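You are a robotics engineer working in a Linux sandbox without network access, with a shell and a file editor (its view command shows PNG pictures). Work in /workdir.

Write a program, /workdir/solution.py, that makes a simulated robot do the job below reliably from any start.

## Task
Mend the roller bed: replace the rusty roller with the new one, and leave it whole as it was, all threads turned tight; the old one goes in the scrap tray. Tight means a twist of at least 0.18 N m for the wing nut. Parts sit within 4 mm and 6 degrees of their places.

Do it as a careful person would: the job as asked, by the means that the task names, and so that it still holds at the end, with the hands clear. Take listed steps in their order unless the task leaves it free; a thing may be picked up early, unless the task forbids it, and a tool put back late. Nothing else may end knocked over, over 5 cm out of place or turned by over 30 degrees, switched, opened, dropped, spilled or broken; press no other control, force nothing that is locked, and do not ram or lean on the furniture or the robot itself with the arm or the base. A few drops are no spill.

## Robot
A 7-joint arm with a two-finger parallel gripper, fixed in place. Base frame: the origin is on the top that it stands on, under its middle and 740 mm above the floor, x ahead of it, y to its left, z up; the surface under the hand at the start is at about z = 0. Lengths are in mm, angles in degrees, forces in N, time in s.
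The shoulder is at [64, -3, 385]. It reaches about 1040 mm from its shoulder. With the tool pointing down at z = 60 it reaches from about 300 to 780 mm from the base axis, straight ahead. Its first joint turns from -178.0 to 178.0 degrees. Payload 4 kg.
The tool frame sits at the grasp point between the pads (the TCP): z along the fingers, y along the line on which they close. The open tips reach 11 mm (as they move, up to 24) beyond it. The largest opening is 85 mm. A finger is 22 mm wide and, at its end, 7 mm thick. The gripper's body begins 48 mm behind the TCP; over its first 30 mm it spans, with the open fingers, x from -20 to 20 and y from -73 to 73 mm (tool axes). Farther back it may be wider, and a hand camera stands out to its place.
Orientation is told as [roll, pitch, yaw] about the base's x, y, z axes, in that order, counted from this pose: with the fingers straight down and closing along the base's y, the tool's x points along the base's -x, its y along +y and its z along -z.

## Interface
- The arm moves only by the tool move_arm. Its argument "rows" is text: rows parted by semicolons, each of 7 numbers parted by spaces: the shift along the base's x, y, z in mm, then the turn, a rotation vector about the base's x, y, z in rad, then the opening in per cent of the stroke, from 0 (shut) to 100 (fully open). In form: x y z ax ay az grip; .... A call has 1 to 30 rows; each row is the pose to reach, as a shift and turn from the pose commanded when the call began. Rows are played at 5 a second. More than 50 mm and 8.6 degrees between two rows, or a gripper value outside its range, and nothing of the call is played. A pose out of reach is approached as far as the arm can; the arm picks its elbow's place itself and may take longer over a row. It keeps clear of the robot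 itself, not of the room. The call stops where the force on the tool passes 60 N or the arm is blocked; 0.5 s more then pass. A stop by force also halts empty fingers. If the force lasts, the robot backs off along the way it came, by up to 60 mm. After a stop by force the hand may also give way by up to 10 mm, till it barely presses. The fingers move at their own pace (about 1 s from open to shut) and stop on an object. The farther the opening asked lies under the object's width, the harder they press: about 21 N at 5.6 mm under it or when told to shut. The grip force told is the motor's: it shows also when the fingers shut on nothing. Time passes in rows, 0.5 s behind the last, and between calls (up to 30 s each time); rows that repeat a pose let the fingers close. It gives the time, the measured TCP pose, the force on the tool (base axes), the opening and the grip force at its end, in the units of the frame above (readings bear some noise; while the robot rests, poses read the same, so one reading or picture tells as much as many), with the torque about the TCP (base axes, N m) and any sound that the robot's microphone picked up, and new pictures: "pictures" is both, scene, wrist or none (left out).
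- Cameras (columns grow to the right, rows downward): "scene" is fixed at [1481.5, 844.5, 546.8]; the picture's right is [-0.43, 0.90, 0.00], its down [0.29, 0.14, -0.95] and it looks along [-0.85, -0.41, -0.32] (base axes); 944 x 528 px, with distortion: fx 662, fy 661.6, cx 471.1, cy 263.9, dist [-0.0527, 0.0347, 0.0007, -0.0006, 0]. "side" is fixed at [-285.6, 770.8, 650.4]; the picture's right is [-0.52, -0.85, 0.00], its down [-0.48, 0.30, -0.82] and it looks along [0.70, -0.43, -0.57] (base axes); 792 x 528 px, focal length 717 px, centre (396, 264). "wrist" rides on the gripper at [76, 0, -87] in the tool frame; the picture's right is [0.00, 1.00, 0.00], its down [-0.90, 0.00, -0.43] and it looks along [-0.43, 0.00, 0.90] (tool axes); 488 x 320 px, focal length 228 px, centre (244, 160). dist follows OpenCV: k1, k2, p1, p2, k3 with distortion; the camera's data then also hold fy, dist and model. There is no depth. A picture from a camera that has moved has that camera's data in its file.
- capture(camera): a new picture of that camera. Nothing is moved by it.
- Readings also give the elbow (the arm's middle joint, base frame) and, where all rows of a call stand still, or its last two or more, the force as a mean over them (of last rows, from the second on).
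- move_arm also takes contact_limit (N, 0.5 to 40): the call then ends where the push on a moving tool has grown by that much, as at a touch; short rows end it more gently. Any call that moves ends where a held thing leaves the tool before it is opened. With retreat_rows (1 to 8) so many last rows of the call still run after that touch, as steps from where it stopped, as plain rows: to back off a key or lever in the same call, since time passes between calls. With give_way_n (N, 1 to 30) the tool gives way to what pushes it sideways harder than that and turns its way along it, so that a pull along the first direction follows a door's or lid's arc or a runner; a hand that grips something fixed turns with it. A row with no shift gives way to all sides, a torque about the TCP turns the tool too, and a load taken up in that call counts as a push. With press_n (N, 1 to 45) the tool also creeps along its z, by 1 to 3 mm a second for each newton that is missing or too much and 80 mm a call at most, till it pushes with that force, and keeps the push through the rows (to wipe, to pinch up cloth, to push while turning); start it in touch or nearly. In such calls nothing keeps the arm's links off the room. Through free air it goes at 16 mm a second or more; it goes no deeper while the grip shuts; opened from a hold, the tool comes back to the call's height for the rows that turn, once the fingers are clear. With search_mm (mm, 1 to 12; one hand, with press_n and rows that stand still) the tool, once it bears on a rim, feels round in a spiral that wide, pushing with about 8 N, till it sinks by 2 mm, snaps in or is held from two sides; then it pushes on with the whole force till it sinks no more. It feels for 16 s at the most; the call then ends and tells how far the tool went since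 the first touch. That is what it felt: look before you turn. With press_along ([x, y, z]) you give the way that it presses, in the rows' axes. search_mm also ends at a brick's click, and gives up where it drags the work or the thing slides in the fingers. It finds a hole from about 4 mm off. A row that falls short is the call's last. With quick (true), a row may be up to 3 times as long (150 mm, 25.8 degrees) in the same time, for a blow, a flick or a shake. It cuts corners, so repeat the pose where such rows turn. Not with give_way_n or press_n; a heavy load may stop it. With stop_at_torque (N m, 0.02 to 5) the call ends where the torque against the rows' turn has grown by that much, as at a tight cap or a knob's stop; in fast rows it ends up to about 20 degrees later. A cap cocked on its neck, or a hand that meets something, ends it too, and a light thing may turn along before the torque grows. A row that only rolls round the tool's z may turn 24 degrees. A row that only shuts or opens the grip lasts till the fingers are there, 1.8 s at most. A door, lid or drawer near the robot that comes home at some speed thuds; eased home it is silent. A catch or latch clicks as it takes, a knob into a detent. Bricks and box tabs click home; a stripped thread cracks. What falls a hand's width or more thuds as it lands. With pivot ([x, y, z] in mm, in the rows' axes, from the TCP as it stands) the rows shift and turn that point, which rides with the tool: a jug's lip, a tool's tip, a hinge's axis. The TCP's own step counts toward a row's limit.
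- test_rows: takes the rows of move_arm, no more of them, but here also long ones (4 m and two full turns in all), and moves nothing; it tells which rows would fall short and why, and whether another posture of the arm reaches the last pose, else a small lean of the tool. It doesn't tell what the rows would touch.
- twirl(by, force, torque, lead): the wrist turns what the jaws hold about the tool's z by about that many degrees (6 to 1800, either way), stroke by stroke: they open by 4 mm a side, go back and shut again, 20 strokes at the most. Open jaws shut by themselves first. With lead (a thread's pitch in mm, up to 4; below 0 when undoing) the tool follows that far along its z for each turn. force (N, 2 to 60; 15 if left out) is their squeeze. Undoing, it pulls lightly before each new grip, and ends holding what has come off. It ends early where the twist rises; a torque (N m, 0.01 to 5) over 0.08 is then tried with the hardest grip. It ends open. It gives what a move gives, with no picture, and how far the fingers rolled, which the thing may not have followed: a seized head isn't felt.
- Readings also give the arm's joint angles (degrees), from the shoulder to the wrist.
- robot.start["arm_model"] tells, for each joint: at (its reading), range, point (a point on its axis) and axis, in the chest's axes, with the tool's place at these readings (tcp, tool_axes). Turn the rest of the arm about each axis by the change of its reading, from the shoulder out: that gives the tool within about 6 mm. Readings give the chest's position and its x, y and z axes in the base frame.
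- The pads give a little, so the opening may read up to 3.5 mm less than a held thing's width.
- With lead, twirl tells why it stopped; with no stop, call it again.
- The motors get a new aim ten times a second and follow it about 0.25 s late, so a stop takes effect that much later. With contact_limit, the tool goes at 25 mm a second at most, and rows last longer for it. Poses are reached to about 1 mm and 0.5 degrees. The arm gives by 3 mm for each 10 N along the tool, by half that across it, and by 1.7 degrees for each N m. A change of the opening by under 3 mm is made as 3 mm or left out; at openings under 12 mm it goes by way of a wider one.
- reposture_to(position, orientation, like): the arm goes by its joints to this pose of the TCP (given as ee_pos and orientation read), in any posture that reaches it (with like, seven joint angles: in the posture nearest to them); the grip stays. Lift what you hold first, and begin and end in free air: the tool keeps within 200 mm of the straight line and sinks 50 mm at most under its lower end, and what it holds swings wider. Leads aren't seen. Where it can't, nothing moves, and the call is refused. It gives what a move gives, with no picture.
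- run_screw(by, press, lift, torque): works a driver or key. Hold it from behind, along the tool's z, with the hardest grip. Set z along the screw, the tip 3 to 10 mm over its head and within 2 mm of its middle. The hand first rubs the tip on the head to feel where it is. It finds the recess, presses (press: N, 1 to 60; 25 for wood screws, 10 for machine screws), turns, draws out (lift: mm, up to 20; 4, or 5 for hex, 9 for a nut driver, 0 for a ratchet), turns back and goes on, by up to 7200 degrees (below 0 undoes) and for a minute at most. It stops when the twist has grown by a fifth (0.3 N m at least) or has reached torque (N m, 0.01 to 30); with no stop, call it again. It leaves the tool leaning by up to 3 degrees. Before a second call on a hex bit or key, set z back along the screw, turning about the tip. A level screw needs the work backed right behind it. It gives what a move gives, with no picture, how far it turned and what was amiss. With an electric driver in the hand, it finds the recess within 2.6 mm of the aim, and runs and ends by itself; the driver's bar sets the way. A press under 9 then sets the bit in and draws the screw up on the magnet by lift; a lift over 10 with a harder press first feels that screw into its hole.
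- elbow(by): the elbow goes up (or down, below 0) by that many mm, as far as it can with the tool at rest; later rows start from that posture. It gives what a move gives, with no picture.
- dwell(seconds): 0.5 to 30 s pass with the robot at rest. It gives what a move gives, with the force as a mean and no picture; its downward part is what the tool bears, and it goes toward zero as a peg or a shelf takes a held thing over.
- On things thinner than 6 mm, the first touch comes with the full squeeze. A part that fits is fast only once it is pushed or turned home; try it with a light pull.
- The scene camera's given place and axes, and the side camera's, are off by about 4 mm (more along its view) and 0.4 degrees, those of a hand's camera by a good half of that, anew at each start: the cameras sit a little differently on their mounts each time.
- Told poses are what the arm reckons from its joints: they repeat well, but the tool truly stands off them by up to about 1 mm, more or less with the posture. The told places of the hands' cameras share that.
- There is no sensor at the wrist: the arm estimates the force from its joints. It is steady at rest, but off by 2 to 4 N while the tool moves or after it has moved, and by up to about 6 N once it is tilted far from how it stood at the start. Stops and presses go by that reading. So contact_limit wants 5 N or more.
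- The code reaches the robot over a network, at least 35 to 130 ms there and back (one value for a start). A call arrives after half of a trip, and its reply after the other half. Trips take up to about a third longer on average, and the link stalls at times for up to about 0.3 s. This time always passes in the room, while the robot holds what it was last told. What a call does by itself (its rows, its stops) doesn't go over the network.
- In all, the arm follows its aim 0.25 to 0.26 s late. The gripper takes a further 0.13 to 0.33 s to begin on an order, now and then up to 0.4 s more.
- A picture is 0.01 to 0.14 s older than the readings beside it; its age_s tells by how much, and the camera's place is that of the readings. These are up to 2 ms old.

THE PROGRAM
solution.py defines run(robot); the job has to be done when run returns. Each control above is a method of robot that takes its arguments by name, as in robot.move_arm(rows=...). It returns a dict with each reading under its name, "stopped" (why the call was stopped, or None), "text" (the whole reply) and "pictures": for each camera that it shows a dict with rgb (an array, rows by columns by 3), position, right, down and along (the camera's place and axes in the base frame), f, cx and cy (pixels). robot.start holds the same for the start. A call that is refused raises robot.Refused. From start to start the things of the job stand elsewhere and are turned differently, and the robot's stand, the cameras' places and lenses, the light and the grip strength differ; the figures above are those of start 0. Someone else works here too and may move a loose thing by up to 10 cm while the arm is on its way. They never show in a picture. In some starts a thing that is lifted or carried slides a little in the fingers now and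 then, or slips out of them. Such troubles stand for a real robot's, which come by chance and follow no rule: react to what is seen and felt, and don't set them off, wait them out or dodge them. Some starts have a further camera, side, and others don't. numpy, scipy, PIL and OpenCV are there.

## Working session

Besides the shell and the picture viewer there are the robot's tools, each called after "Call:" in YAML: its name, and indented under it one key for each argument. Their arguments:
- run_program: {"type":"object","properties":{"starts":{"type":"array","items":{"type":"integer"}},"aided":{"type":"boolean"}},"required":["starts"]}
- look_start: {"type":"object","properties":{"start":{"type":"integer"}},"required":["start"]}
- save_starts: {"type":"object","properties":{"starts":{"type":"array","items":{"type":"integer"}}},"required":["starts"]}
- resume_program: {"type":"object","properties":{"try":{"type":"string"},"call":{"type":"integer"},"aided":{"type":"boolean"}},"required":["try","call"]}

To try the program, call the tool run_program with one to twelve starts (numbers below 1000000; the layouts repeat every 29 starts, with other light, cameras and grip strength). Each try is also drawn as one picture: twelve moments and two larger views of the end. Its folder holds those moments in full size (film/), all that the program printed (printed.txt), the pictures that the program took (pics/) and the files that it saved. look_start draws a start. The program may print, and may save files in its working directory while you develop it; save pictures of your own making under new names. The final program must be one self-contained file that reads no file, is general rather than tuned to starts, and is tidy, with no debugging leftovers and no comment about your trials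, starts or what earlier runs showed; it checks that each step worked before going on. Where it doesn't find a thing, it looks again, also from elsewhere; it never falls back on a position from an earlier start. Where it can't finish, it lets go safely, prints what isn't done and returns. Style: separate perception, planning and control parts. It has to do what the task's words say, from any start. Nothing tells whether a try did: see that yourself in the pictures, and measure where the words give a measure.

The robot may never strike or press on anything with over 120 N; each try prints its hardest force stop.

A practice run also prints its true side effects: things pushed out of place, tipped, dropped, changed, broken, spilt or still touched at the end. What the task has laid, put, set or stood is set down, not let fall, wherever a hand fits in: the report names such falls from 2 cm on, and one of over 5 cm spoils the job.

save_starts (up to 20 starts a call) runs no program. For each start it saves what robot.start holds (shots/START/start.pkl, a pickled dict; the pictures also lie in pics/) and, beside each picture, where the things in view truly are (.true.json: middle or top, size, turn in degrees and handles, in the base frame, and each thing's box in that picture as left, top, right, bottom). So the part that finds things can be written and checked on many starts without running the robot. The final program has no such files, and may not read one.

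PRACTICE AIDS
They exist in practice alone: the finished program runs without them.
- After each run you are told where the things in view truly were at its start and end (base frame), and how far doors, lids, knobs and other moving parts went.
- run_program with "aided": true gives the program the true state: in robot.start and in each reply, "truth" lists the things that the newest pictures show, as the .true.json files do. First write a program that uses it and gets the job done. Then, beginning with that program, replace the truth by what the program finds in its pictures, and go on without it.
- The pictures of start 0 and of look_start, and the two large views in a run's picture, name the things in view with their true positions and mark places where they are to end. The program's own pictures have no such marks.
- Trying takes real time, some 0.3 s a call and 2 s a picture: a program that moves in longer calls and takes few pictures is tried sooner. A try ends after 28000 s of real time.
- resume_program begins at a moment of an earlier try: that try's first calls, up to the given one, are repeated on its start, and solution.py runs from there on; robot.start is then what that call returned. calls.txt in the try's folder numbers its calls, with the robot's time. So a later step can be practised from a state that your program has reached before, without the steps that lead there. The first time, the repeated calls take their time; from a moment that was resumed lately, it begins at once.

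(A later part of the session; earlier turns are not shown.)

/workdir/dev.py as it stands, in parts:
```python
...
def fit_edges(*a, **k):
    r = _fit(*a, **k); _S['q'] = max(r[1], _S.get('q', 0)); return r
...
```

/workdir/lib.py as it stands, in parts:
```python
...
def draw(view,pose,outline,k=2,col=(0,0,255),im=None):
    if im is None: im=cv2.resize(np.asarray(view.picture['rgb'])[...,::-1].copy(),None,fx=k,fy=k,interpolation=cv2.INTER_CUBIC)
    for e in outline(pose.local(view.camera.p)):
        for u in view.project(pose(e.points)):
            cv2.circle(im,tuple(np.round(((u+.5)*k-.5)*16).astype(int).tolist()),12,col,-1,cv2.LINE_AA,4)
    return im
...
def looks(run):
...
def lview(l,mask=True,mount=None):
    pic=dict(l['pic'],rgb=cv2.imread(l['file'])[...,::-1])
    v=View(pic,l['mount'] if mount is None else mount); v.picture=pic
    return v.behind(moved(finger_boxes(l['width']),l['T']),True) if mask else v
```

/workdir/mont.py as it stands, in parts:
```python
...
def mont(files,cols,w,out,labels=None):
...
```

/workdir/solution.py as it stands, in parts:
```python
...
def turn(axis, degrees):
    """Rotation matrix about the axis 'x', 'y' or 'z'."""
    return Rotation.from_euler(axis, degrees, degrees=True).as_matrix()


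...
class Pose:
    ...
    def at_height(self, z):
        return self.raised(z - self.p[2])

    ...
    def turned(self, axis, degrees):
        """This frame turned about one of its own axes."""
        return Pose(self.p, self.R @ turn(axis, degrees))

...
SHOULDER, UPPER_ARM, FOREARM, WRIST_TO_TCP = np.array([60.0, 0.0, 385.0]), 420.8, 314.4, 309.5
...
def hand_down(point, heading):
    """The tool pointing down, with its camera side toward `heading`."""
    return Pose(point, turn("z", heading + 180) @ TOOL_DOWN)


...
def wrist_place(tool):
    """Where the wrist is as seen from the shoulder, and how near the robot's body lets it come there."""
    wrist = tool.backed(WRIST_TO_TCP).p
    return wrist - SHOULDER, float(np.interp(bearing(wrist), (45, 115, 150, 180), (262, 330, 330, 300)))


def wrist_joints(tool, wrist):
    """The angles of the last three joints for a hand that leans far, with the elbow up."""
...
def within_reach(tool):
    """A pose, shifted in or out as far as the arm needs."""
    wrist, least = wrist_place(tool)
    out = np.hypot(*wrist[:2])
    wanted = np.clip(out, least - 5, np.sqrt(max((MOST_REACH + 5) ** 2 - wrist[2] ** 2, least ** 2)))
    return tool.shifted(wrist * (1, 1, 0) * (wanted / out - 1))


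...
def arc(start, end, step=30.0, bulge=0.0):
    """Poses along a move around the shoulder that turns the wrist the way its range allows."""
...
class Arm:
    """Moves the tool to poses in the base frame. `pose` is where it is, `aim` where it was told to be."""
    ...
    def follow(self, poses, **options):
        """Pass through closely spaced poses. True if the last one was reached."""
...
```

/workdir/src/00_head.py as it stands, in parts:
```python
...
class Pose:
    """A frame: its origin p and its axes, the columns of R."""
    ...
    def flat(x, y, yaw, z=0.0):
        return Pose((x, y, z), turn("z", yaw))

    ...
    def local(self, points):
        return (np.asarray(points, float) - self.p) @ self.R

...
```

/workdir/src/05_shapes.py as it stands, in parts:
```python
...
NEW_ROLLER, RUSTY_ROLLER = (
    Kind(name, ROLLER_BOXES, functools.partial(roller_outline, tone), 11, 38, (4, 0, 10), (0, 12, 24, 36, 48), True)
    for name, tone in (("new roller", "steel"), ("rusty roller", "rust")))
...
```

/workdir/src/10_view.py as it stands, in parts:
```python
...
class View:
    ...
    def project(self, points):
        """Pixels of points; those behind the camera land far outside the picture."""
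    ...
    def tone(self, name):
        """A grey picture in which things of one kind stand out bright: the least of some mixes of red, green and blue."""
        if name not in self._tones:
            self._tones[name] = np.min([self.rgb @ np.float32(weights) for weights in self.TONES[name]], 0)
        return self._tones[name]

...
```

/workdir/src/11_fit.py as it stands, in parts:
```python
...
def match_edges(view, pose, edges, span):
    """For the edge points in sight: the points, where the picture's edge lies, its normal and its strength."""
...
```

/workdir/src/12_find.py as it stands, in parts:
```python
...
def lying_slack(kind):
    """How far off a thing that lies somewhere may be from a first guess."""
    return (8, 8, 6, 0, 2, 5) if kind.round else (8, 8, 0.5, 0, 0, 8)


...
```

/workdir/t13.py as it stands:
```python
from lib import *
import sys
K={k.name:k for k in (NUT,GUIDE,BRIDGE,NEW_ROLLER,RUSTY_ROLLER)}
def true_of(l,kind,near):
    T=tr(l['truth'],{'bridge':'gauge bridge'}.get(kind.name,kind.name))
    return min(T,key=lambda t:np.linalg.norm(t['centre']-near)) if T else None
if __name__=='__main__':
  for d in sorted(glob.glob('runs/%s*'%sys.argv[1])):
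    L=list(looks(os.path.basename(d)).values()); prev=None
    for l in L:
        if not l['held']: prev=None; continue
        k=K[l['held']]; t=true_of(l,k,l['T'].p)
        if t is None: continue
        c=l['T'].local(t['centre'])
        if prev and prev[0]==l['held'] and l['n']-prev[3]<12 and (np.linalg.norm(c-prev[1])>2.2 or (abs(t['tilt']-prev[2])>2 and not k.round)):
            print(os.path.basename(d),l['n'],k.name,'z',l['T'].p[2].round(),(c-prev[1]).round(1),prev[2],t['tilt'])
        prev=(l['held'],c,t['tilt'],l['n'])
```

```bash
cd /workdir && grep -n "" runs/021_start0/log.txt | tail -48 | cut -c1-230; echo; awk '/#29[0-9]/{f=1} f' runs/021_start5/log.txt | head -42 | cut -c1-230
```

```text
141:    inspect #302 True q0.96 [-0.2  0.4 30.2][-0.2  0.2  0. ] ERR [-0.4 -0.4  0.1] yaw -0.2 tilt 0
142:    inspect #305 True q0.88 [ 0.4  0.5 29.3][-0.2  0.5  0. ] ERR [ 0.8 -0.5  1. ] yaw -0.2 tilt 0
143:    > let_go  #305
144:    = None
145:  > see_again side guide #307
146:    = q0.94 [1.5 0.1 0.4][-0.  -0.3 -0.1] ERR [ 0.9 -0.4  1.4] yaw -0.2 tilt 0
147:> fit side guide #308
148:  > take side guide #308
149:    still_there #313 True q1.00 [253.9 543.8   0.3][ 0.   0.  -0.1] ERR [-0.1 -0.2  0.3] yaw -0.1 tilt 0
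150:    still_there #316 True q1.00 [254.  543.8   0.4][ 0.   0.  -0.1] ERR [-0.  -0.2  0.4] yaw -0.1 tilt 0
151:    inspect #318 True q1.00 [ 0.1  0.1 30.2][ 0.1 -0.   0.1] ERR [ 0.  -0.6  0.4] yaw -0.1 tilt 0
152:    > lift  #318
153:      inspect #320 True q1.00 [-0.1  0.1 30.6][ 0.1 -0.1  0.1] ERR [-0.7 -0.6  0.5] yaw -0.1 tilt 0
154:  > insert  #320
155:    inspect #323 True q0.98 [-0.4  0.3 30.5][ 0.1 -0.   0.1] ERR [-0.8 -0.5  0.4] yaw -0.1 tilt 0
156:    inspect #326 True q0.88 [-0.2  0.1 29.9][0.1 0.  0.1] ERR [0.3 0.1 0.5] yaw -0.1 tilt 0
157:    > let_go  #326
158:    = None
159:  > see_again side guide #328
160:    = q0.92 [1.  0.5 0. ][-0.  -0.2 -0. ] ERR [ 0.7 -0.   1. ] yaw -0.1 tilt 0
161:> fit bridge #329
162:  > take bridge #329
163:    still_there #333 True q0.98 [246.  375.6   0.5][ 0.   0.  89.8] ERR [-0.  -0.4  0.5] yaw -0.2 tilt 0
164:    still_there #336 True q0.97 [246.1 375.7   1. ][ 0.   0.  89.8] ERR [ 0.1 -0.3  1. ] yaw -0.2 tilt 0
165:    inspect #338 True q0.94 [-16.5   0.1  30.9][-0.   0.8  0. ] ERR [-0.3 -0.4  1.8] yaw -0.3 tilt 0
166:    > lift  #338
167:      inspect #340 True q1.00 [-16.3  -0.2  31.5][-0.   0.9 -0.1] ERR [-0.7 -0.7  1. ] yaw -0.3 tilt 0
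168:  > insert  #340
169:    #341 t576 [246.5 391.2 169.5] F [1.6, 0.3, -2.9] Tz 0.09 w 0.0 stopped in row 4: the held thing left the tool; the commanded pose is now the measured one 
170:    ! Lost('the bridge is not where it should be')
171:  ! Lost('the bridge is not where it should be')
172:> back_off  #341
173:> locate bridge #343
174:  = TOPPLED [225.9 392.5   0.8][  0.    0.  -72.7] ERR [ 0.9 -0.5  0.8] yaw 0.3 tilt 90
175:> stand_up bridge #352
176:  > take bridge #352
177:    still_there #356 True q0.97 [224.8 392.7   0.9][  0.    0.  -72.7] ERR [-0.2 -0.3  0.9] yaw 0.3 tilt 90
178:    still_there #359 True q1.00 [224.9 392.7   1.2][  0.    0.  -72.8] ERR [-0.1 -0.3  1.2] yaw 0.2 tilt 90
179:    inspect #361 False q0.00 [-0.   9.3 43.7][ -0.2   0.2 179.7] ERR [-0.1 -0.3  1.2] yaw 6.1 tilt 90
180:    > lift  #361
181:      inspect #363 False q0.00 [-0.   9.3 43.7][ -0.2   0.2 179.7] ERR [-0.3 -0.4  0.9] yaw -3.8 tilt 90
182:  ! Trouble('there is no room to stand the bridge up')
183:> park  #364
184:  inspect #367 False q0.00 [-0.   9.3 43.7][ -0.2   0.2 179.7] ERR [ 0.2 -0.4  1. ] yaw -1.8 tilt 90
185:  #369 t622 [235.8 399.   44.7] F [1.9, -1.7, -3.4] Tz 0.08 w 12.1 stopped in row 2: the force on the tool changed by as much as was asked; the commanded pose now lies on the ro 
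186:  inspect #370 False q0.00 [-0.   9.3 43.7][ -0.2   0.2 179.7] ERR [ 0.  -0.3  1.3] yaw 35.2 tilt 90
187:  > let_go  #370
188:> back_off  #372

    still_there #291 True q1.00 [318.9 186.9  -0.3][ 0.  0. 45.] ERR [-1.1 -0.1 -0.3] yaw -0.0 tilt 0
    inspect #293 True q1.00 [-1.  -0.1 30.6][0.  0.2 0. ] ERR [-1.2 -0.3 -0.4] yaw 0.0 tilt 0
    > lift  #293
      #294 t518 [319.6 187.   65. ] F [0.1, -1.3, -0.6] Tz -0.03 w 0.0 stopped in row 2: the held thing left the tool; the commanded pose is now the measured one 
      ! Lost('the side guide is not where it should be')
    ! Lost('the side guide is not where it should be')
  ! Lost('the side guide is not where it should be')
> back_off  #294
> locate side guide #296
  = TOPPLED [311.  195.2   0.5][ 0.   0.  45.9] ERR [-1.   0.2  0.5] yaw -0.1 tilt 90
> stand_up side guide #305
  > take side guide #305
    still_there #309 True q1.00 [311.3 195.1   0.5][ 0.   0.  45.9] ERR [-0.7  0.1  0.5] yaw -0.1 tilt 90
    still_there #312 False q0.00 [311.3 195.1   0.5][ 0.   0.  45.9] ERR [-0.7  0.1  0.5] yaw -0.1 tilt 90
    ! Lost('the side guide is not where it should be')
  ! Lost('the side guide is not where it should be')
> back_off  #312
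> locate side guide #313
  = TOPPLED [310.9 195.4   0.4][ 0.   0.  45.9] ERR [-1.1  0.4  0.4] yaw -0.1 tilt 90
> stand_up side guide #322
  > take side guide #322
    still_there #326 True q1.00 [310.8 195.1   0.4][ 0.   0.  45.8] ERR [-1.2  0.1  0.4] yaw -0.2 tilt 90
    still_there #329 False q0.00 [310.8 195.1   0.4][ 0.   0.  45.8] ERR [-1.2  0.1  0.4] yaw -0.2 tilt 90
    ! Lost('the side guide is not where it should be')
  ! Lost('the side guide is not where it should be')
> back_off  #329
> locate side guide #330
  = TOPPLED [310.8 195.4   0.3][ 0.   0.  45.9] ERR [-1.2  0.4  0.3] yaw -0.1 tilt 90
> stand_up side guide #339
  > take side guide #339
    still_there #343 True q1.00 [310.5 194.9   0.3][ 0.   0.  45.8] ERR [-1.5 -0.1  0.3] yaw -0.2 tilt 90
    still_there #346 False q0.00 [310.5 194.9   0.3][ 0.   0.  45.8] ERR [-1.5 -0.1  0.3] yaw -0.2 tilt 90
    ! Lost('the side guide is not where it should be')
  ! Lost('the side guide is not where it should be')
> back_off  #346
> locate side guide #347
  = TOPPLED [310.8 195.3   0.4][ 0.   0.  45.9] ERR [-1.2  0.3  0.4] yaw -0.1 tilt 90
> stand_up side guide #356
  > take side guide #356
    still_there #360 True q1.00 [310.6 195.2   0.5][ 0.   0.  45.9] ERR [-1.4  0.2  0.5] yaw -0.1 tilt 90
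    still_there #363 False q0.00 [310.6 195.2   0.5][ 0.   0.  45.9] ERR [-1.4  0.2  0.5] yaw -0.1 tilt 90
    ! Lost('the side guide is not where it should be')
```

```bash
cd /workdir && head -14 runs/021_start9/log.txt | cut -c1-200;  awk '/> scrap/{f=1} f' runs/021_start9/log.txt | head -70 | cut -c1-230
```

```text
> survey  #0
  = [549.2 -80.6  -0.2][ 0.   0.  -0.2] mount [ 0.5 -1.  -1.5  0.1 -0.1 -0.1]
    wing nut [ 548.9 -175.6  111.8][ 0.   0.  -0.2] -> [ 545.2 -260.6    0. ][ 0.   0.  -0.2]
    wing nut [549.5  14.4 111.8][ 0.   0.  -0.2] -> [617.2  75.4   0. ][  0.    0.  -90.2]
    side guide [ 548.9 -175.6   53.8][ 0.   0.  -0.2] -> [753.2 -76.6   0. ][  0.    0.  -90.2]
    side guide [549.5  14.4  53.8][ 0.   0.  -0.2] -> [657.2 123.4   0. ][ 0.   0.  -7.7]
    bridge [549.2 -80.6  81.8][ 0.   0.  89.8] -> [ 265.2 -180.6    0. ][  0.    0.  157.3]
    rusty roller [581.2 -80.7  46.8][ 0.   0.  89.8] -> None
    leaflet [605.2 193.    0.2][0.  0.  3.1] -> None
    scrap tray [932.1  35.    0.5][  0.    0.  107.5] -> None
    new roller [477.   92.1  17.8][  0.   -0.4 163.7] -> None
    roller rest [314.9 -60.2   0.1][ 0.   0.  89.9] -> None
> remove wing nut #25
  > undo  #25
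> scrap rusty roller #245
  > take rusty roller #245
    still_there #248 True q0.00 [581.2 -80.7  46.8][ 0.   0.  89.8] ERR [-0.8 -0.7 -0.2] yaw -0.2 tilt 0
    still_there #250 True q0.00 [581.2 -80.7  46.8][ 0.   0.  89.8] ERR [-0.8 -0.7 -0.2] yaw -0.2 tilt 0
    inspect #252 True q0.89 [-4.2  0.1 11.9][  0.5   0.2 179.9] ERR [ 0.2 -0.6  1.7] yaw -0.2 tilt 0
    > lift  #252
      inspect #254 True q0.93 [-4.3  0.3 12.8][   0.3   -0.2 -179.9] ERR [-0.3 -0.5  1.3] yaw -0.1 tilt 0
  > lay_in_tray rusty roller #254
    SHORT #257 [933.7  34.5  65.7][-145.3    1.   -72.4] t: 497.4 | ee_pos: [933.7, 34.5, 65.7] | orientation: [-34.7, -1.0, 107.6] | force: [0.1, 0.8, -4.9] | wrist_torque: [-0.06, 0.1, -0.02] | gripper_width: 37.6 | grip_force: 
    ! Blocked('the hand did not get through')
  ! Blocked('the hand did not get through')
> back_off  #257
  SHORT #258 [942.1  33.2 133.5][-143.9    0.3  -72.4] t: 500.6 | ee_pos: [942.1, 33.2, 133.5] | orientation: [-36.1, -0.3, 107.6] | force: [-0.5, -0.3, -3.6] | wrist_torque: [-0.13, 0.31, -0.1] | gripper_width: 37.6 | grip_force:
> park  #258
  inspect #263 False q0.40 [-4.3  0.3 12.8][   0.3   -0.2 -179.9] ERR [-0.2 -1.1  0.8] yaw -0.3 tilt 1
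  #265 t518 [298.  175.3  33. ] F [0.6, 1.6, -2.7] Tz 0.02 w 37.6 stopped in row 2: the force on the tool changed by as much as was asked; the commanded pose now lies on the ro 
  inspect #266 False q0.59 [-4.3  0.3 12.8][   0.3   -0.2 -179.9] ERR [-0.6 -0.8  1.2] yaw -0.3 tilt 1
  > let_go  #266
> scrap rusty roller #268
  > take rusty roller #268
    still_there #274 True q0.71 [298.  180.3  18.8][  0.   -0.5 107.6] ERR [-1.  -0.7 -0.2] yaw -0.4 tilt 8
    still_there #277 False q0.53 [298.  180.3  18.8][  0.   -0.5 107.6] ERR [-1.  -0.7 -0.2] yaw -0.4 tilt 8
    ! Lost('the rusty roller is not where it should be')
  ! Lost('the rusty roller is not where it should be')
> back_off  #277
> locate rusty roller #278
  =  [298.  180.1  17.9][  0.    0.  107.6] ERR [-1.  -0.9 -1.1] yaw -0.4 tilt 8
> scrap rusty roller #286
  > take rusty roller #286
    still_there #290 True q0.82 [297.9 180.2  17.9][  0.   -0.3 107.5] ERR [-1.1 -0.8 -1.1] yaw -0.5 tilt 8
    still_there #293 False q0.54 [297.9 180.2  17.9][  0.   -0.3 107.5] ERR [-1.1 -0.8 -1.1] yaw -0.5 tilt 8
    ! Lost('the rusty roller is not where it should be')
  ! Lost('the rusty roller is not where it should be')
> back_off  #293
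> locate rusty roller #294
  =  [298.  180.   17.9][ -0.    0.1 107.6] ERR [-1.  -1.  -1.1] yaw -0.4 tilt 8
> scrap rusty roller #303
  > take rusty roller #303
    still_there #307 True q0.78 [298.  180.1  18. ][ -0.    0.  107.5] ERR [-1.  -0.9 -1. ] yaw -0.5 tilt 8
    still_there #310 False q0.54 [298.  180.1  18. ][ -0.    0.  107.5] ERR [-1.  -0.9 -1. ] yaw -0.5 tilt 8
    ! Lost('the rusty roller is not where it should be')
  ! Lost('the rusty roller is not where it should be')
> back_off  #310
> locate rusty roller #311
  =  [297.8 180.2  17.9][  0.   -0.4 107.5] ERR [-1.2 -0.8 -1.1] yaw -0.5 tilt 8
> scrap rusty roller #320
  > take rusty roller #320
    still_there #324 True q0.84 [297.8 180.2  18.8][ -0.   -0.6 107.6] ERR [-1.2 -0.8 -0.2] yaw -0.4 tilt 8
    still_there #327 False q0.44 [297.8 180.2  18.8][ -0.   -0.6 107.6] ERR [-1.2 -0.8 -0.2] yaw -0.4 tilt 8
    ! Lost('the rusty roller is not where it should be')
  ! Lost('the rusty roller is not where it should be')
> back_off  #327
> locate rusty roller #328
  =  [297.8 180.   17.4][  0.   -0.3 107.5] ERR [-1.2 -1.  -1.6] yaw -0.5 tilt 8
> scrap rusty roller #336
  > take rusty roller #336
    still_there #340 True q0.80 [298.1 180.1  18.3][ -0.   -0.4 107.6] ERR [-0.9 -0.9 -0.7] yaw -0.4 tilt 8
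    still_there #343 False q0.56 [298.1 180.1  18.3][ -0.   -0.4 107.6] ERR [-0.9 -0.9 -0.7] yaw -0.4 tilt 8
    ! Lost('the rusty roller is not where it should be')
  ! Lost('the rusty roller is not where it should be')
> back_off  #343
> locate rusty roller #344
  =  [298.  180.1  17.7][  0.    0.1 107.6] ERR [-1.  -0.9 -1.3] yaw -0.4 tilt 8
> scrap rusty roller #353
  > take rusty roller #353
    still_there #357 True q0.86 [297.9 180.4  18. ][ -0.   -0.4 107.6] ERR [-1.1 -0.6 -1. ] yaw -0.4 tilt 8
    still_there #360 False q0.54 [297.9 180.4  18. ][ -0.   -0.4 107.6] ERR [-1.1 -0.6 -1. ] yaw -0.4 tilt 8
    ! Lost('the rusty roller is not where it should be')
  ! Lost('the rusty roller is not where it should be')
> back_off  #360
```

```bash
cd /workdir && grep "SHORT #257" runs/021_start9/log.txt | cut -c230-700; sed -n '255,260p' runs/021_start9/calls.txt | cut -c1-300; python3 - <<'E'
from lib import *
L=looks('021_start9'); M=looks('021_start5')
ims=[]
for LL,n in ((L,263),(L,266),(L,274),(L,277),(M,309),(M,312)):
    ims.append(cv2.imread(LL[n]['file']))
mont.mont(ims,3,488,'v/a.png',[263,266,274,277,309,312])
E
```

```text
 23.9 | joint angles: [-6.0, 83.7, -19.1, 29.5, 5.8, 35.6, -67.3] | elbow: [475.0, -49.0, 432.9] | joints allow a turn about the tool's z of: [120.0, -260.0] | chest position: [0.2, 0.3, 384.8] | chest axes: [[1.0, 0.0, -0.0002], [0.0, 1.0, 0.0], [0.0002, 0.0, 1.0]]
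255 492.4 s move_arm
256 496.6 s move_arm
257 497.4 s move_arm
258 500.6 s move_arm
259 502.9 s move_arm
260 509.5 s move_arm
```

View /workdir/v/a.png

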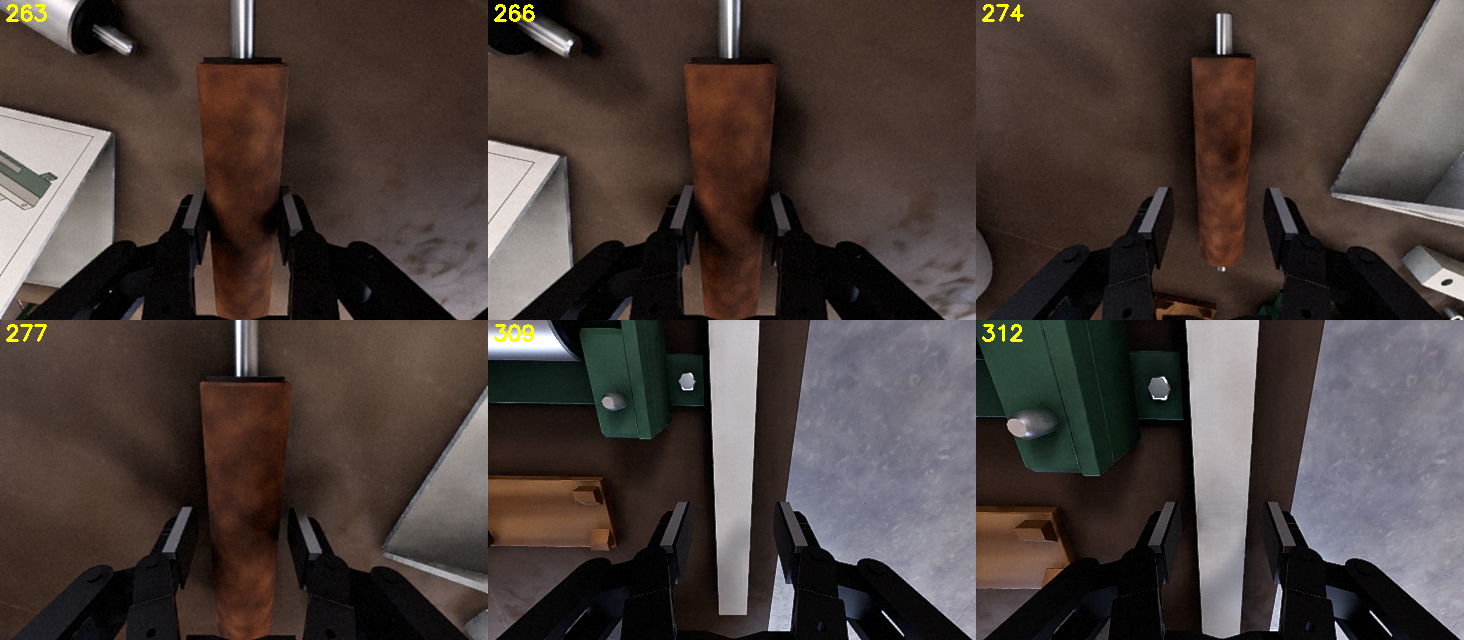

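```bash
cd /workdir
cat src/*.py > solution.py; cat >> solution.py <<'E'

def run(robot):
    np.set_printoptions(precision=0, suppress=True, linewidth=200)
    arm = Arm(robot); L = open('log.txt', 'w')
    def rows(poses):
        out=[]; prev=np.zeros(3)
        for p in poses:
            out.append(" ".join(f"{v:.4f}" for v in (*(p.p-arm.aim.p), *Rotation.from_matrix(p.R @ arm.aim.R.T).as_rotvec(), 50)))
        return ";".join(out)
    B = 0
    for wa in range(-120, 121, 30):
        base = hand_down(SHOULDER + (450, 0, 0), B + wa).at_height(340)
        arm.follow(arc(arm.aim, base))
        for side in (1, -1):
            for r in (280, 350, 420, 490, 560, 630, 700):
                up = hand_down(SHOULDER + (r, 0, 0), B + wa).at_height(200)
                leaned = up.turned('x', 60 * side)
                poses = [up] + [up.turned('x', a * side) for a in range(6, 61, 6)] + [leaned.at_height(z) for z in (150, 100, 50, 25)]
                t = robot.test_rows(rows=rows(poses))
                w = wrist_place(poses[-1])[0]
                d = np.degrees(np.arctan2(leaned.R[1, 2], leaned.R[0, 2]))
                print(wa, side, r, 'dir', round(d), 'out', round(np.hypot(*w[:2])), 'reach', round(np.linalg.norm(w)), wrist_joints(poses[-1], w), '|', t['text'][:300], file=L, flush=True)
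E
```

```text
(no output)
```

Call:
run_program:
  starts: [0]

```text
start 0: the program ran to its end; ended at 34 s after 136 calls; force stops 0; side effects: none; picture: runs/022_start0/film.png
truly, at the start (base frame, mm): roller middle [546.0, 380.0, 47.0], turned 180.0 degrees; roller middle [482.0, 380.0, 47.0], turned 180.0 degrees; new roller middle [683.0, 360.0, 27.0], turned 180.0 degrees; roller middle [354.0, 380.0, 47.0], turned 180.0 degrees; side guide middle [450.0, 475.0, 68.0], turned -180.0 degrees; side guide middle [450.0, 285.0, 68.0], turned -180.0 degrees; gauge bridge middle [450.0, 380.0, 97.0], turned -180.0 degrees; wing nut middle [450.0, 475.0, 123.0], turned -180.0 degrees; wing nut middle [450.0, 285.0, 123.0], turned -180.0 degrees; rusty roller middle [418.0, 380.0, 47.0], turned 180.0 degrees; bed scrap top [128.0, 301.0, 4.0], turned -178.0 degrees; scrap tray middle [128.0, 301.0, 20.0], turned -178.0 degrees; leaflet middle [530.0, 53.0, 133.0], turned -178.0 degrees
truly, at the end (base frame, mm): roller middle [546.0, 380.0, 47.0], turned 180.0 degrees; roller middle [482.0, 380.0, 47.0], turned 180.0 degrees; new roller middle [683.0, 360.0, 27.0], turned 180.0 degrees; roller middle [354.0, 380.0, 47.0], turned 180.0 degrees; side guide middle [450.0, 475.0, 68.0], turned -180.0 degrees; side guide middle [450.0, 285.0, 68.0], turned -180.0 degrees; gauge bridge middle [450.0, 380.0, 97.0], turned -180.0 degrees; wing nut middle [450.0, 475.0, 123.0], turned -180.0 degrees; wing nut middle [450.0, 285.0, 123.0], turned -180.0 degrees; rusty roller middle [418.0, 380.0, 47.0], turned 180.0 degrees; bed scrap top [128.0, 301.0, 4.0], turned -178.0 degrees; leaflet middle [530.0, 53.0, 133.0], turned -178.0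 degrees
solution.py:851: RuntimeWarning: invalid value encountered in arccos
  bend = np.arccos((reach ** 2 + FOREARM ** 2 - UPPER_ARM ** 2) / (2 * reach * FOREARM))
```

```bash
cd /workdir; awk -F'|' '{print $2}' runs/022_start0/log.txt | sed 's/[0-9.-]\+/N/g' | cut -c1-200 | sort | uniq -c | sort -rn | head -12; awk -F'|' '{split($1,a," "); k=a[1]" "a[2]" dir"a[5]; s=($2 ~ /every row is in reach/)?"ok":"XX"; r[k]=r[k]" "s"("a[7]")"; if(!(k in o)){o[k]=++n; kk[n]=k}} END{for(i=1;i<=n;i++) print kk[i], r[kk[i]]}' runs/022_start0/log.txt
```

```text
     75  every row is in reach
      6  would fall short: row N, N, N, N, N, N, N, N, N, N, N, N, N (row N: joint N at its end (N is at the shoulder); short by N mm and N degrees; no clear posture reaches the last pose from here)
      6  would fall short: row N, N, N, N, N, N (row N: joint N at its end (N is at the shoulder); short by N mm and N degrees; no clear posture reaches the last pose from here; it does with the tool turned b
      4  would fall short: row N, N, N, N, N, N, N, N (row N: joint N at its end (N is at the shoulder); short by N mm and N degrees; no clear posture reaches the last pose from here)
      3  would fall short: row N, N, N, N, N, N, N, N, N, N, N (row N: the arm is stretched; short by N mm and N degrees; no clear posture reaches the last pose from here)
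      3  would fall short: row N, N, N, N, N, N, N, N (row N: joint N at its end (N is at the shoulder); short by N mm and N degrees; another posture of the arm reaches the last pose)
      3  would fall short: row N, N, N, N (row N: joint N at its end (N is at the shoulder); short by N mm and N degrees; no clear posture reaches the last pose from here; it does with the tool turned by [N, 
      2  would fall short: row N, N, N, N, N, N, N, N, N, N, N, N (row N: joint N at its end (N is at the shoulder); short by N mm and N degrees; no clear posture reaches the last pose from here; it does with
      2  would fall short: row N, N, N, N, N, N, N, N, N, N, N, N (row N: joint N at its end (N is at the shoulder); short by N mm and N degrees; no clear posture reaches the last pose from here)
      2  would fall short: row N, N, N, N, N, N, N, N, N, N, N, N (row N: joint N at its end (N is at the shoulder); short by N mm and N degrees; another posture of the arm reaches the last pose)
      2  would fall short: row N, N, N, N, N, N, N, N, N, N, N (row N: joint N, N at its end (N is at the shoulder); short by N mm and N degrees; no clear posture reaches the last pose from here)
      2  would fall short: row N, N, N, N, N, N, N, N, N, N, N (row N: joint N at its end (N is at the shoulder); short by N mm and N degrees; another posture of the arm reaches the last pose)
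-120 1 dir-30  XX(142) XX(178) XX(231) ok(291) ok(354) ok(420) ok(487)
-120 -1 dir150  ok(529) ok(597) ok(666) XX(734) XX(803) XX(872) XX(942)
-90 1 dir0  XX(12) XX(82) XX(152) XX(222) ok(292) ok(362) ok(432)
-90 -1 dir180  ok(548) ok(618) XX(688) XX(758) XX(828) XX(898) XX(968)
-60 1 dir30  XX(142) XX(178) ok(231) ok(291) ok(354) ok(420) ok(487)
-60 -1 dir-150  ok(529) ok(597) ok(666) XX(734) XX(803) XX(872) XX(942)
-30 1 dir60  ok(274) ok(317) ok(368) ok(425) ok(485) ok(548) ok(612)
-30 -1 dir-120  ok(475) ok(537) ok(601) ok(666) XX(732) XX(799) XX(866)
0 1 dir90  ok(388) ok(441) ok(498) ok(559) ok(621) ok(685) XX(750)
0 -1 dir-90  ok(388) ok(441) ok(498) ok(559) ok(621) ok(685) XX(750)
30 1 dir120  ok(475) ok(537) ok(601) ok(666) XX(732) XX(799) XX(866)
30 -1 dir-60  ok(274) ok(317) ok(368) ok(425) ok(485) ok(548) ok(612)
60 1 dir150  ok(529) ok(597) ok(666) XX(734) XX(803) XX(872) XX(942)
60 -1 dir-30  XX(142) XX(178) ok(231) ok(291) ok(354) ok(420) ok(487)
90 1 dir180  ok(548) ok(618) XX(688) XX(758) XX(828) XX(898) XX(968)
90 -1 dir0  XX(12) XX(82) XX(152) XX(222) ok(292) ok(362) ok(432)
120 1 dir-150  ok(529) ok(597) ok(666) XX(734) XX(803) XX(872) XX(942)
120 -1 dir30  XX(142) XX(178) ok(231) ok(291) ok(354) ok(420) ok(487)
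```

```bash
cd /workdir && cat src/*.py > solution.py; cat >> solution.py <<'E'

def run(robot):
    np.set_printoptions(precision=0, suppress=True, linewidth=200)
    arm = Arm(robot); L = open('log.txt', 'w')
    B = 55
    J = lambda: '%s el%s t%.0f' % (np.array(arm.reading['joint angles']), np.array(arm.reading['elbow'])[2], arm.reading['t'])
    for wa, side, r in [(-90, 1, 600), (-90, 1, 680), (-75, 1, 600), (-105, 1, 600), (-120, 1, 560), (-60, 1, 500), (-30, 1, 400), (0, 1, 400), (0, -1, 400), (90, 1, 300), (120, 1, 330), (120, -1, 560), (100, -1, 620), (80, -1, 620)]:
        up = hand_down(SHOULDER + turn('z', B) @ (r, 0, 0), B + wa).at_height(220)
        up = within_reach(up)
        a = arm.follow(arc(arm.aim, up)); print(wa, side, r, a, J(), file=L)
        leaned = hand_down(SHOULDER + turn('z', B) @ (r, 0, 0), B + wa).at_height(220).turned('x', 60 * side)
        a = arm.follow(arc(arm.aim, leaned)); print('     lean', a, J(), arm.reading['stopped'], arm.reading['force'], file=L)
        a = arm.follow(arc(arm.aim, up)); print('     back', a, J(), file=L, flush=True)
E
```

```text
(no output)
```

Call:
run_program:
  starts: [0]
  aided: true

```text
start 0: the program ran to its end; ended at 106 s after 43 calls; force stops 0; side effects: none; picture: runs/023_start0/film.png
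truly, at the start (base frame, mm): roller middle [546.0, 380.0, 47.0], turned 180.0 degrees; roller middle [482.0, 380.0, 47.0], turned 180.0 degrees; new roller middle [683.0, 360.0, 27.0], turned 180.0 degrees; roller middle [354.0, 380.0, 47.0], turned 180.0 degrees; side guide middle [450.0, 475.0, 68.0], turned -180.0 degrees; side guide middle [450.0, 285.0, 68.0], turned -180.0 degrees; gauge bridge middle [450.0, 380.0, 97.0], turned -180.0 degrees; wing nut middle [450.0, 475.0, 123.0], turned -180.0 degrees; wing nut middle [450.0, 285.0, 123.0], turned -180.0 degrees; rusty roller middle [418.0, 380.0, 47.0], turned 180.0 degrees; bed scrap top [128.0, 301.0, 4.0], turned -178.0 degrees; scrap tray middle [128.0, 301.0, 20.0], turned -178.0 degrees; leaflet middle [530.0, 53.0, 133.0], turned -178.0 degrees
truly, at the end (base frame, mm): roller middle [546.0, 380.0, 47.0], turned 180.0 degrees; roller middle [482.0, 380.0, 47.0], turned 180.0 degrees; new roller middle [683.0, 360.0, 27.0], turned 180.0 degrees; roller middle [354.0, 380.0, 47.0], turned 180.0 degrees; side guide middle [450.0, 475.0, 68.0], turned -180.0 degrees; side guide middle [450.0, 285.0, 68.0], turned -180.0 degrees; gauge bridge middle [450.0, 380.0, 97.0], turned -180.0 degrees; wing nut middle [450.0, 475.0, 123.0], turned -180.0 degrees; wing nut middle [450.0, 285.0, 123.0], turned -180.0 degrees; rusty roller middle [418.0, 380.0, 47.0], turned 180.0 degrees; bed scrap top [128.0, 301.0, 4.0], turned -178.0 degrees; scrap tray middle [128.0, 301.0, 20.0], turned -178.0 degrees
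```

```bash
cd /workdir && cut -c1-140 runs/023_start0/log.txt
```

```text
-90 1 600 True [ 78.  56.  51.  68. -42.  75. -64.] el617.1 t7
     lean True [  90.   56.   51.  130. -159.   60.   44.] el618.9 t11 None [-1.6, 0.8, 0.4]
     back True [ 78.  56.  52.  68. -42.  74. -64.] el618.0 t14
-90 1 680 True [ 68.  66.  50.  40. -45.  87. -74.] el551.9 t16
     lean True [  92.   63.   59.  115. -152.   53.   27.] el572.8 t19 None [-0.7, 0.5, 0.2]
     back True [ 70.  67.  57.  40. -50.  88. -72.] el542.9 t22
-75 1 600 True [ 80.  57.  57.  69. -47.  76. -46.] el606.9 t23
     lean True [  74.   52.   44.  127. -141.   70.   54.] el636.9 t26 None [-0.5, 0.4, 0.6]
     back True [ 81.  60.  62.  68. -50.  79. -45.] el594.1 t29
-105 1 600 True [ 82.  61.  67.  68. -54.  81. -73.] el582.0 t31
     lean True [ 114.   79.   81.  127. -149.   51.   -6.] el458.0 t34 None [-0.8, -0.2, 1.2]
     back True [ 83.  62.  68.  68. -56.  82. -72.] el576.2 t37
-120 1 560 True [ 88.  60.  72.  79. -57.  80. -81.] el588.0 t38
     lean True [ 125.   85.   86.  126. -131.   34.  -39.] el416.9 t40 None [-0.8, 0.1, 0.3]
     back True [ 88.  60.  72.  79. -56.  80. -82.] el589.0 t43
-60 1 500 True [ 89.  49.  62.  93. -46.  67. -21.] el656.1 t46
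     lean True [  56.   50.   39.  136. -119.   84.   73.] el654.9 t48 None [0.6, 0.3, 0.6]
     back True [ 90.  50.  64.  93. -48.  68. -21.] el650.0 t51
-30 1 400 True [ 95.  37.  60. 113. -41.  54.  11.] el717.0 t52
     lean True [ 36.  48.  32. 126. -80.  84.  84.] el661.9 t55 None [-0.4, 0.4, 0.6]
     back True [ 94.  36.  59. 113. -40.  53.  10.] el719.9 t57
0 1 400 True [ 90.  33.  51. 112. -34.  50.  34.] el733.9 t59
     lean True [ 37.  53.  26. 100. -58.  92.  76.] el635.2 t61 None [-0.1, -0.2, -0.1]
     back True [ 90.  33.  51. 113. -34.  50.  34.] el734.2 t64
0 -1 400 True [ 90.  33.  51. 112. -34.  50.  34.] el734.2 t65
     lean True [127.  75.  72. 101. -11.  60.  -8.] el491.1 t67 None [-0.9, -1.0, 0.3]
     back True [ 89.  33.  50. 112. -33.  50.  33.] el735.1 t69
90 1 300 True [ 77.  18.  27. 129. -13.  36. 105.] el785.0 t73
     lean True [ 66.  59.  20.  80.  -9. 103. 103.] el600.0 t75 None [1.5, -0.5, -0.8]
     back True [ 73.  17.  23. 129. -12.  36. 103.] el785.9 t77
120 1 330 True [ 67.  20.  16. 124.  -9.  38. 129.] el779.9 t79
     lean True [ 79.  60.  21.  78.   5. 100. 114.] el593.0 t81 None [-0.1, -0.5, -0.2]
     back True [ 67.  20.  16. 124.  -9.  37. 130.] el780.2 t84
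120 -1 560 True [ 63.  44.  14.  77. -11.  60. 129.] el686.9 t86
     lean True [ -8.  71. -66. 123. -10. -21. 174.] el527.9 t89 None [-0.2, 1.6, 0.9]
     back True [ 56.  43.   2.  78.  -2.  59. 122.] el691.1 t92
100 -1 620 True [ 58.  51.   7.  61.  -6.  68. 103.] el647.0 t94
     lean True [ 24.  51. -33. 123.   3. -44. 118.] el653.1 t96 None [-1.0, 0.7, 0.8]
     back True [ 58.  51.   7.  61.  -6.  68. 104.] el647.0 t99
80 -1 620 True [60. 51. 10. 61. -9. 68. 86.] el645.9 t100
     lean True [ 79.  47.  23. 125.  -8. -45.  73.] el671.9 t103 None [0.3, -0.4, 1.1]
     back True [56. 51.  3. 61. -3. 68. 82.] el648.9 t106
```

```bash
cd /workdir; cat t17.py; python3 - <<'E'
from lib import *
L=looks('021_start9'); M=looks('021_start2')
ims=[]
n2=[n for n,l in M.items() if l['held']=='rusty roller']
print(n2)
for LL,n in ((L,263),(L,277),(M,n2[0]),(M,n2[-1])):
    v=lview(LL[n]); r,g,b=np.moveaxis(v.rgb,-1,0)
    f=lambda t,k: cv2.cvtColor(np.uint8(np.clip(t*k+.2,0,1)*255),cv2.COLOR_GRAY2BGR)
    s=r+g+b+.15
    ims+=[cv2.imread(LL[n]['file']),f(v.tone('rust'),2.5),f(np.minimum((r-.6*g-.4*b),4*(g-b))/s*.7,2.5),f(np.minimum((r-1.5*g+.5*b)/s,3*(g-b)/s),2.5)]
mont.mont(ims,4,380,'v/a.png',list(range(16)))
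E
```

```text
from lib import *
from t13 import K,true_of
import sys,dataclasses
np.set_printoptions(precision=1,suppress=True,linewidth=200)
BROWN=dataclasses.replace(RUSTY_ROLLER,outline=lambda e:roller_outline('brown',e))
_f=fit_edges; Q=[0]
import lib
def ff(*a,**k):
    r=_f(*a,**k); Q[0]=max(Q[0],r[1]); return r
lib.fit_edges=ff
R=[]
for d in sorted(glob.glob('runs/01[67]*')):
    seen=0
    for l in looks(os.path.basename(d)).values():
        if l['held']!=sys.argv[1]: continue
        k=K[l['held']]; t=true_of(l,k,l['T'].p); v=lview(l); s=''
        if t is None: continue
        for kk in ([k]):
            Q[0]=0; h=find_in_hand(v,l['T'],kk,Pose(*l['hold']))
            if h:
                P=l['T']@h; c=P((0,0,0 if k.round else 11)); e=l['T'].R.T@(c-t['centre']); y=wrap(P.yaw-t['yaw']-(90 if k.round else 0),180)
                s+=' | q%.2f %s %.0f'%(Q[0],e,y); R.append([kk is k,Q[0],*e,y])
            else: s+=' | none %.2f'%Q[0]; R.append([kk is k,Q[0],np.nan,np.nan,np.nan,np.nan])
        if k.round: print(d[-1],l['n'],round(l['T'].p[2]),s)
R=np.array(R)
for f in (1,0):
    A=R[R[:,0]==f]
    if len(A): print(len(A),'fail',np.isnan(A[:,2]).sum(),'mean',np.nanmean(A[:,1:],0),'sd',np.nanstd(A[:,1:],0),'max',np.nanmax(abs(A[:,1:]),0), 'yaw>12:',(abs(A[:,5])>12).sum())
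[256, 258, 262, 263, 265]
```

View /workdir/v/a.png

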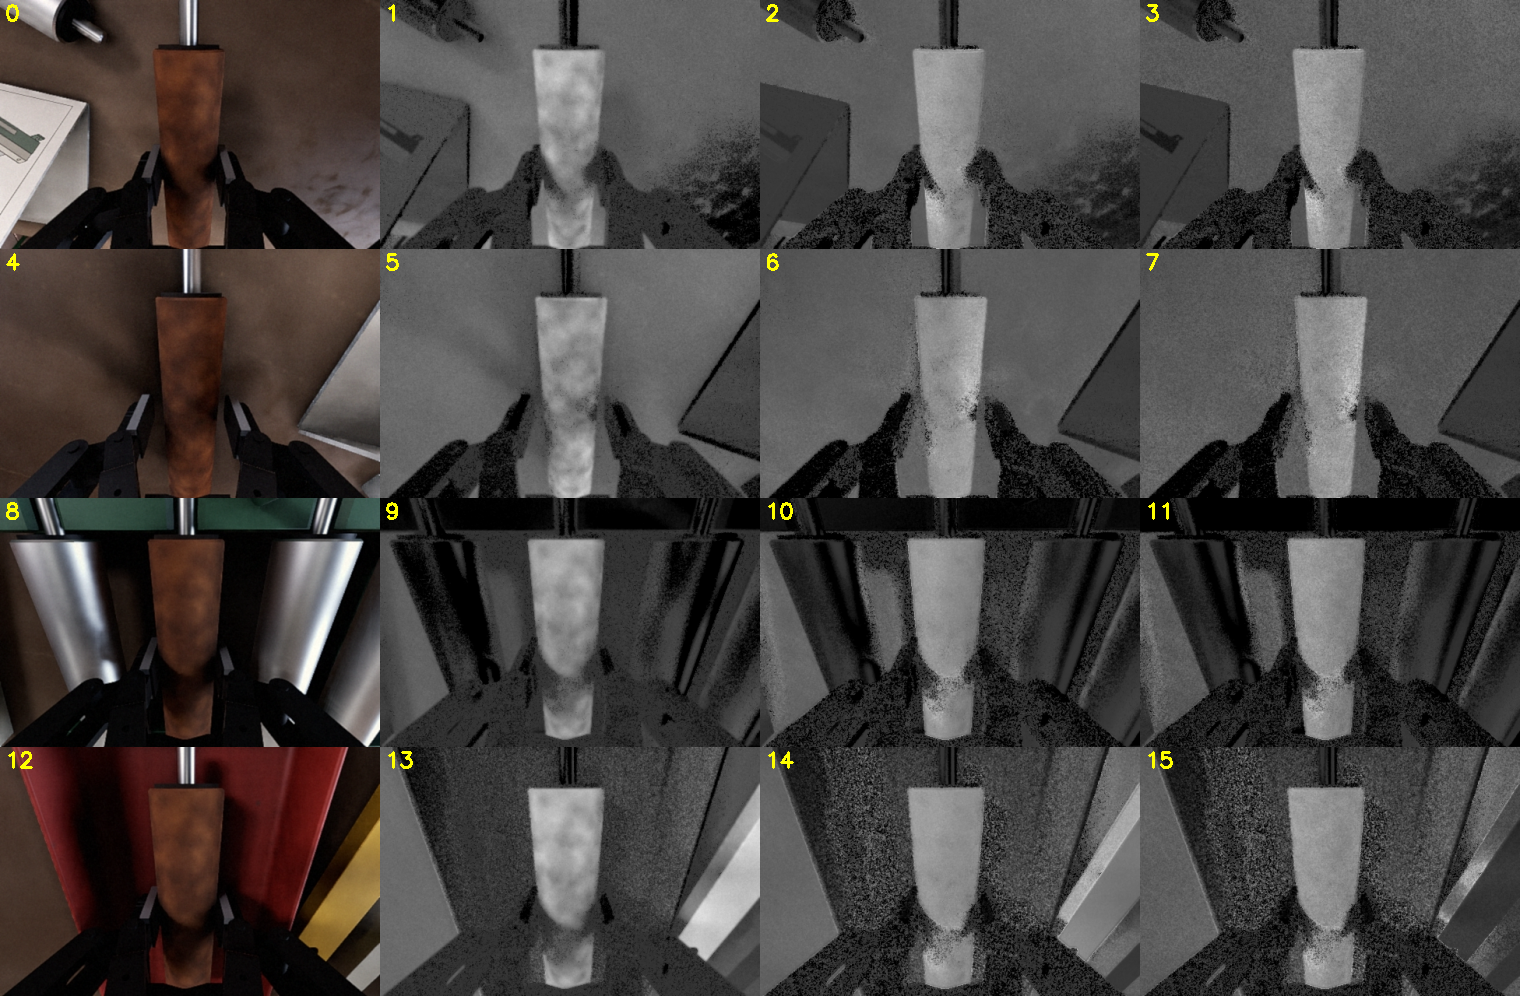

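```bash
cd /workdir && python3 - <<'E'
from lib import *
from t13 import K,true_of
L=looks('021_start9')
ims=[]
for n in (263,277,274):
    l=L[n]; v=lview(l); t=true_of(l,RUSTY_ROLLER,l['T'].p)
    P=Pose.flat(*t['centre'][:2],t['yaw']+90,t['centre'][2])
    p,q=fit_edges([v],RUSTY_ROLLER.outline,P,lying_slack(RUSTY_ROLLER))
    s=''
    im=cv2.resize(cv2.cvtColor(np.uint8(np.clip(v.tone('rust')*2.5+.2,0,1)*255),cv2.COLOR_GRAY2BGR),None,fx=3,fy=3,interpolation=cv2.INTER_CUBIC)
    im=draw(v,p,RUSTY_ROLLER.outline,3,im=im)
    for e in RUSTY_ROLLER.outline(p.local(v.camera.p)):
        pts,f,nn,st=match_edges(v,p,e,2)
        if len(pts):
            m=np.sum((v.project(p(pts))-f)*nn,1); print(n,len(pts),np.round(m,1),np.round(st,1))
    print(q,p.p-P.p); ims.append(im[:,450:1000])
cv2.imwrite('v/a.png',np.hstack(ims))
E
```

```text
263 18 [-0.5  0.1  0.4  0.4 -0.3  1.  -0.4 -0.2  2.5 -2.5  0.8 -1.4 -0.1 -0.
  0.9  2.  -0.2 -0. ] [0.4 0.4 0.3 0.2 0.  0.2 0.1 0.  0.  0.  0.  0.  0.  0.1 0.  0.  0.1 0.2]
263 17 [-1.7 -1.7 -1.3  0.  -2.  -1.   1.   0.1 -0.2 -0.6 -0.   0.3 -0.2  0.4
  0.2  0.7  0.9] [0.  0.  0.1 0.3 0.2 0.3 0.3 0.4 0.  0.2 0.2 0.3 0.1 0.2 0.2 0.1 0. ]
263 12 [ 0.4  0.3 -1.   0.3 -0.1  0.5  0.  -0.  -0.  -0.4 -0.3  0.9] [0.4 0.5 0.5 0.7 0.8 0.7 0.7 0.8 0.9 0.8 0.6 0.1]
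0.4199346405228758 [-0.41618725 -0.64819598 -1.8647576 ]
277 24 [ 0.1  0.3  0.5  0.7 -0.4  1.   0.  -0.3  0.1  1.  -0.6  0.6 -2.  -0.9
 -2.5 -0.4 -0.3 -1.   0.6 -0.1  0.2 -0.  -0.1 -0.1] [0.3 0.3 0.2 0.4 0.4 0.2 0.2 0.2 0.3 0.1 0.1 0.  0.  0.  0.  0.  0.1 0.3
 0.2 0.1 0.2 0.3 0.3 0.3]
277 24 [ 0.3  0.1 -0.4  0.1  0.3  1.1  0.3  1.   1.5  1.8  2.5  0.5  1.2  0.6
  0.5 -0.6  0.  -0.1 -0.2 -0.4  0.3 -0.1  1.   0.2] [0.  0.2 0.  0.  0.  0.  0.  0.  0.  0.  0.  0.  0.  0.1 0.4 0.3 0.2 0.3
 0.4 0.4 0.4 0.4 0.4 0.3]
277 12 [ 0.1  1.  -0.1 -0.1 -0.4 -0.4 -0.4  0.4  0.1  0.1  0.2  0.4] [0.3 0.2 1.  0.8 1.  0.5 0.5 0.5 0.6 0.8 0.7 0.4]
0.5416666666666666 [-1.1589193  -1.15313967 -0.37740203]
274 24 [ 0.3 -0.1  0.2  0.5 -0.3 -0.  -0.3  0.3 -0.5  0.1 -0.3 -0.1 -0.6  0.2
 -0.6 -0.2 -0.4 -0.  -0.1 -0.5  0.3 -0.  -0.1  0.5] [0.4 0.4 0.4 0.5 0.5 0.4 0.2 0.4 0.2 0.4 0.4 0.5 0.2 0.4 0.4 0.3 0.5 0.5
 0.4 0.3 0.5 0.4 0.4 0.3]
274 24 [ 0.3 -0.2 -0.4  1.  -1.   1.3 -0.6 -1.   0.3  0.5  0.1  0.3 -0.2  0.3
 -0.5  0.1 -0.4 -0.1 -0.1 -0.1 -0.5  0.3  0.6  0.9] [0.  0.2 0.1 0.2 0.2 0.2 0.1 0.2 0.1 0.2 0.2 0.3 0.7 0.2 0.3 0.5 0.5 0.6
 0.3 0.7 0.4 0.3 0.2 0.4]
274 12 [-0.1 -0.   0.5  0.   0.   0.8 -0.1  0.1 -0.1  0.4  1.   0.9] [0.3 0.2 0.2 0.4 0.4 1.  1.  0.3 0.4 0.2 0.1 0. ]
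274 12 [ 0.9  0.6 -0.5 -0.4  0.2  0.2  0.4 -0.6 -0.4  0.6  0.1 -0. ] [0.3 0.4 0.6 1.  0.5 0.6 0.7 0.5 0.5 0.4 0.7 0.3]
0.71875 [-1.03303608 -0.71070612 -0.16977905]
```

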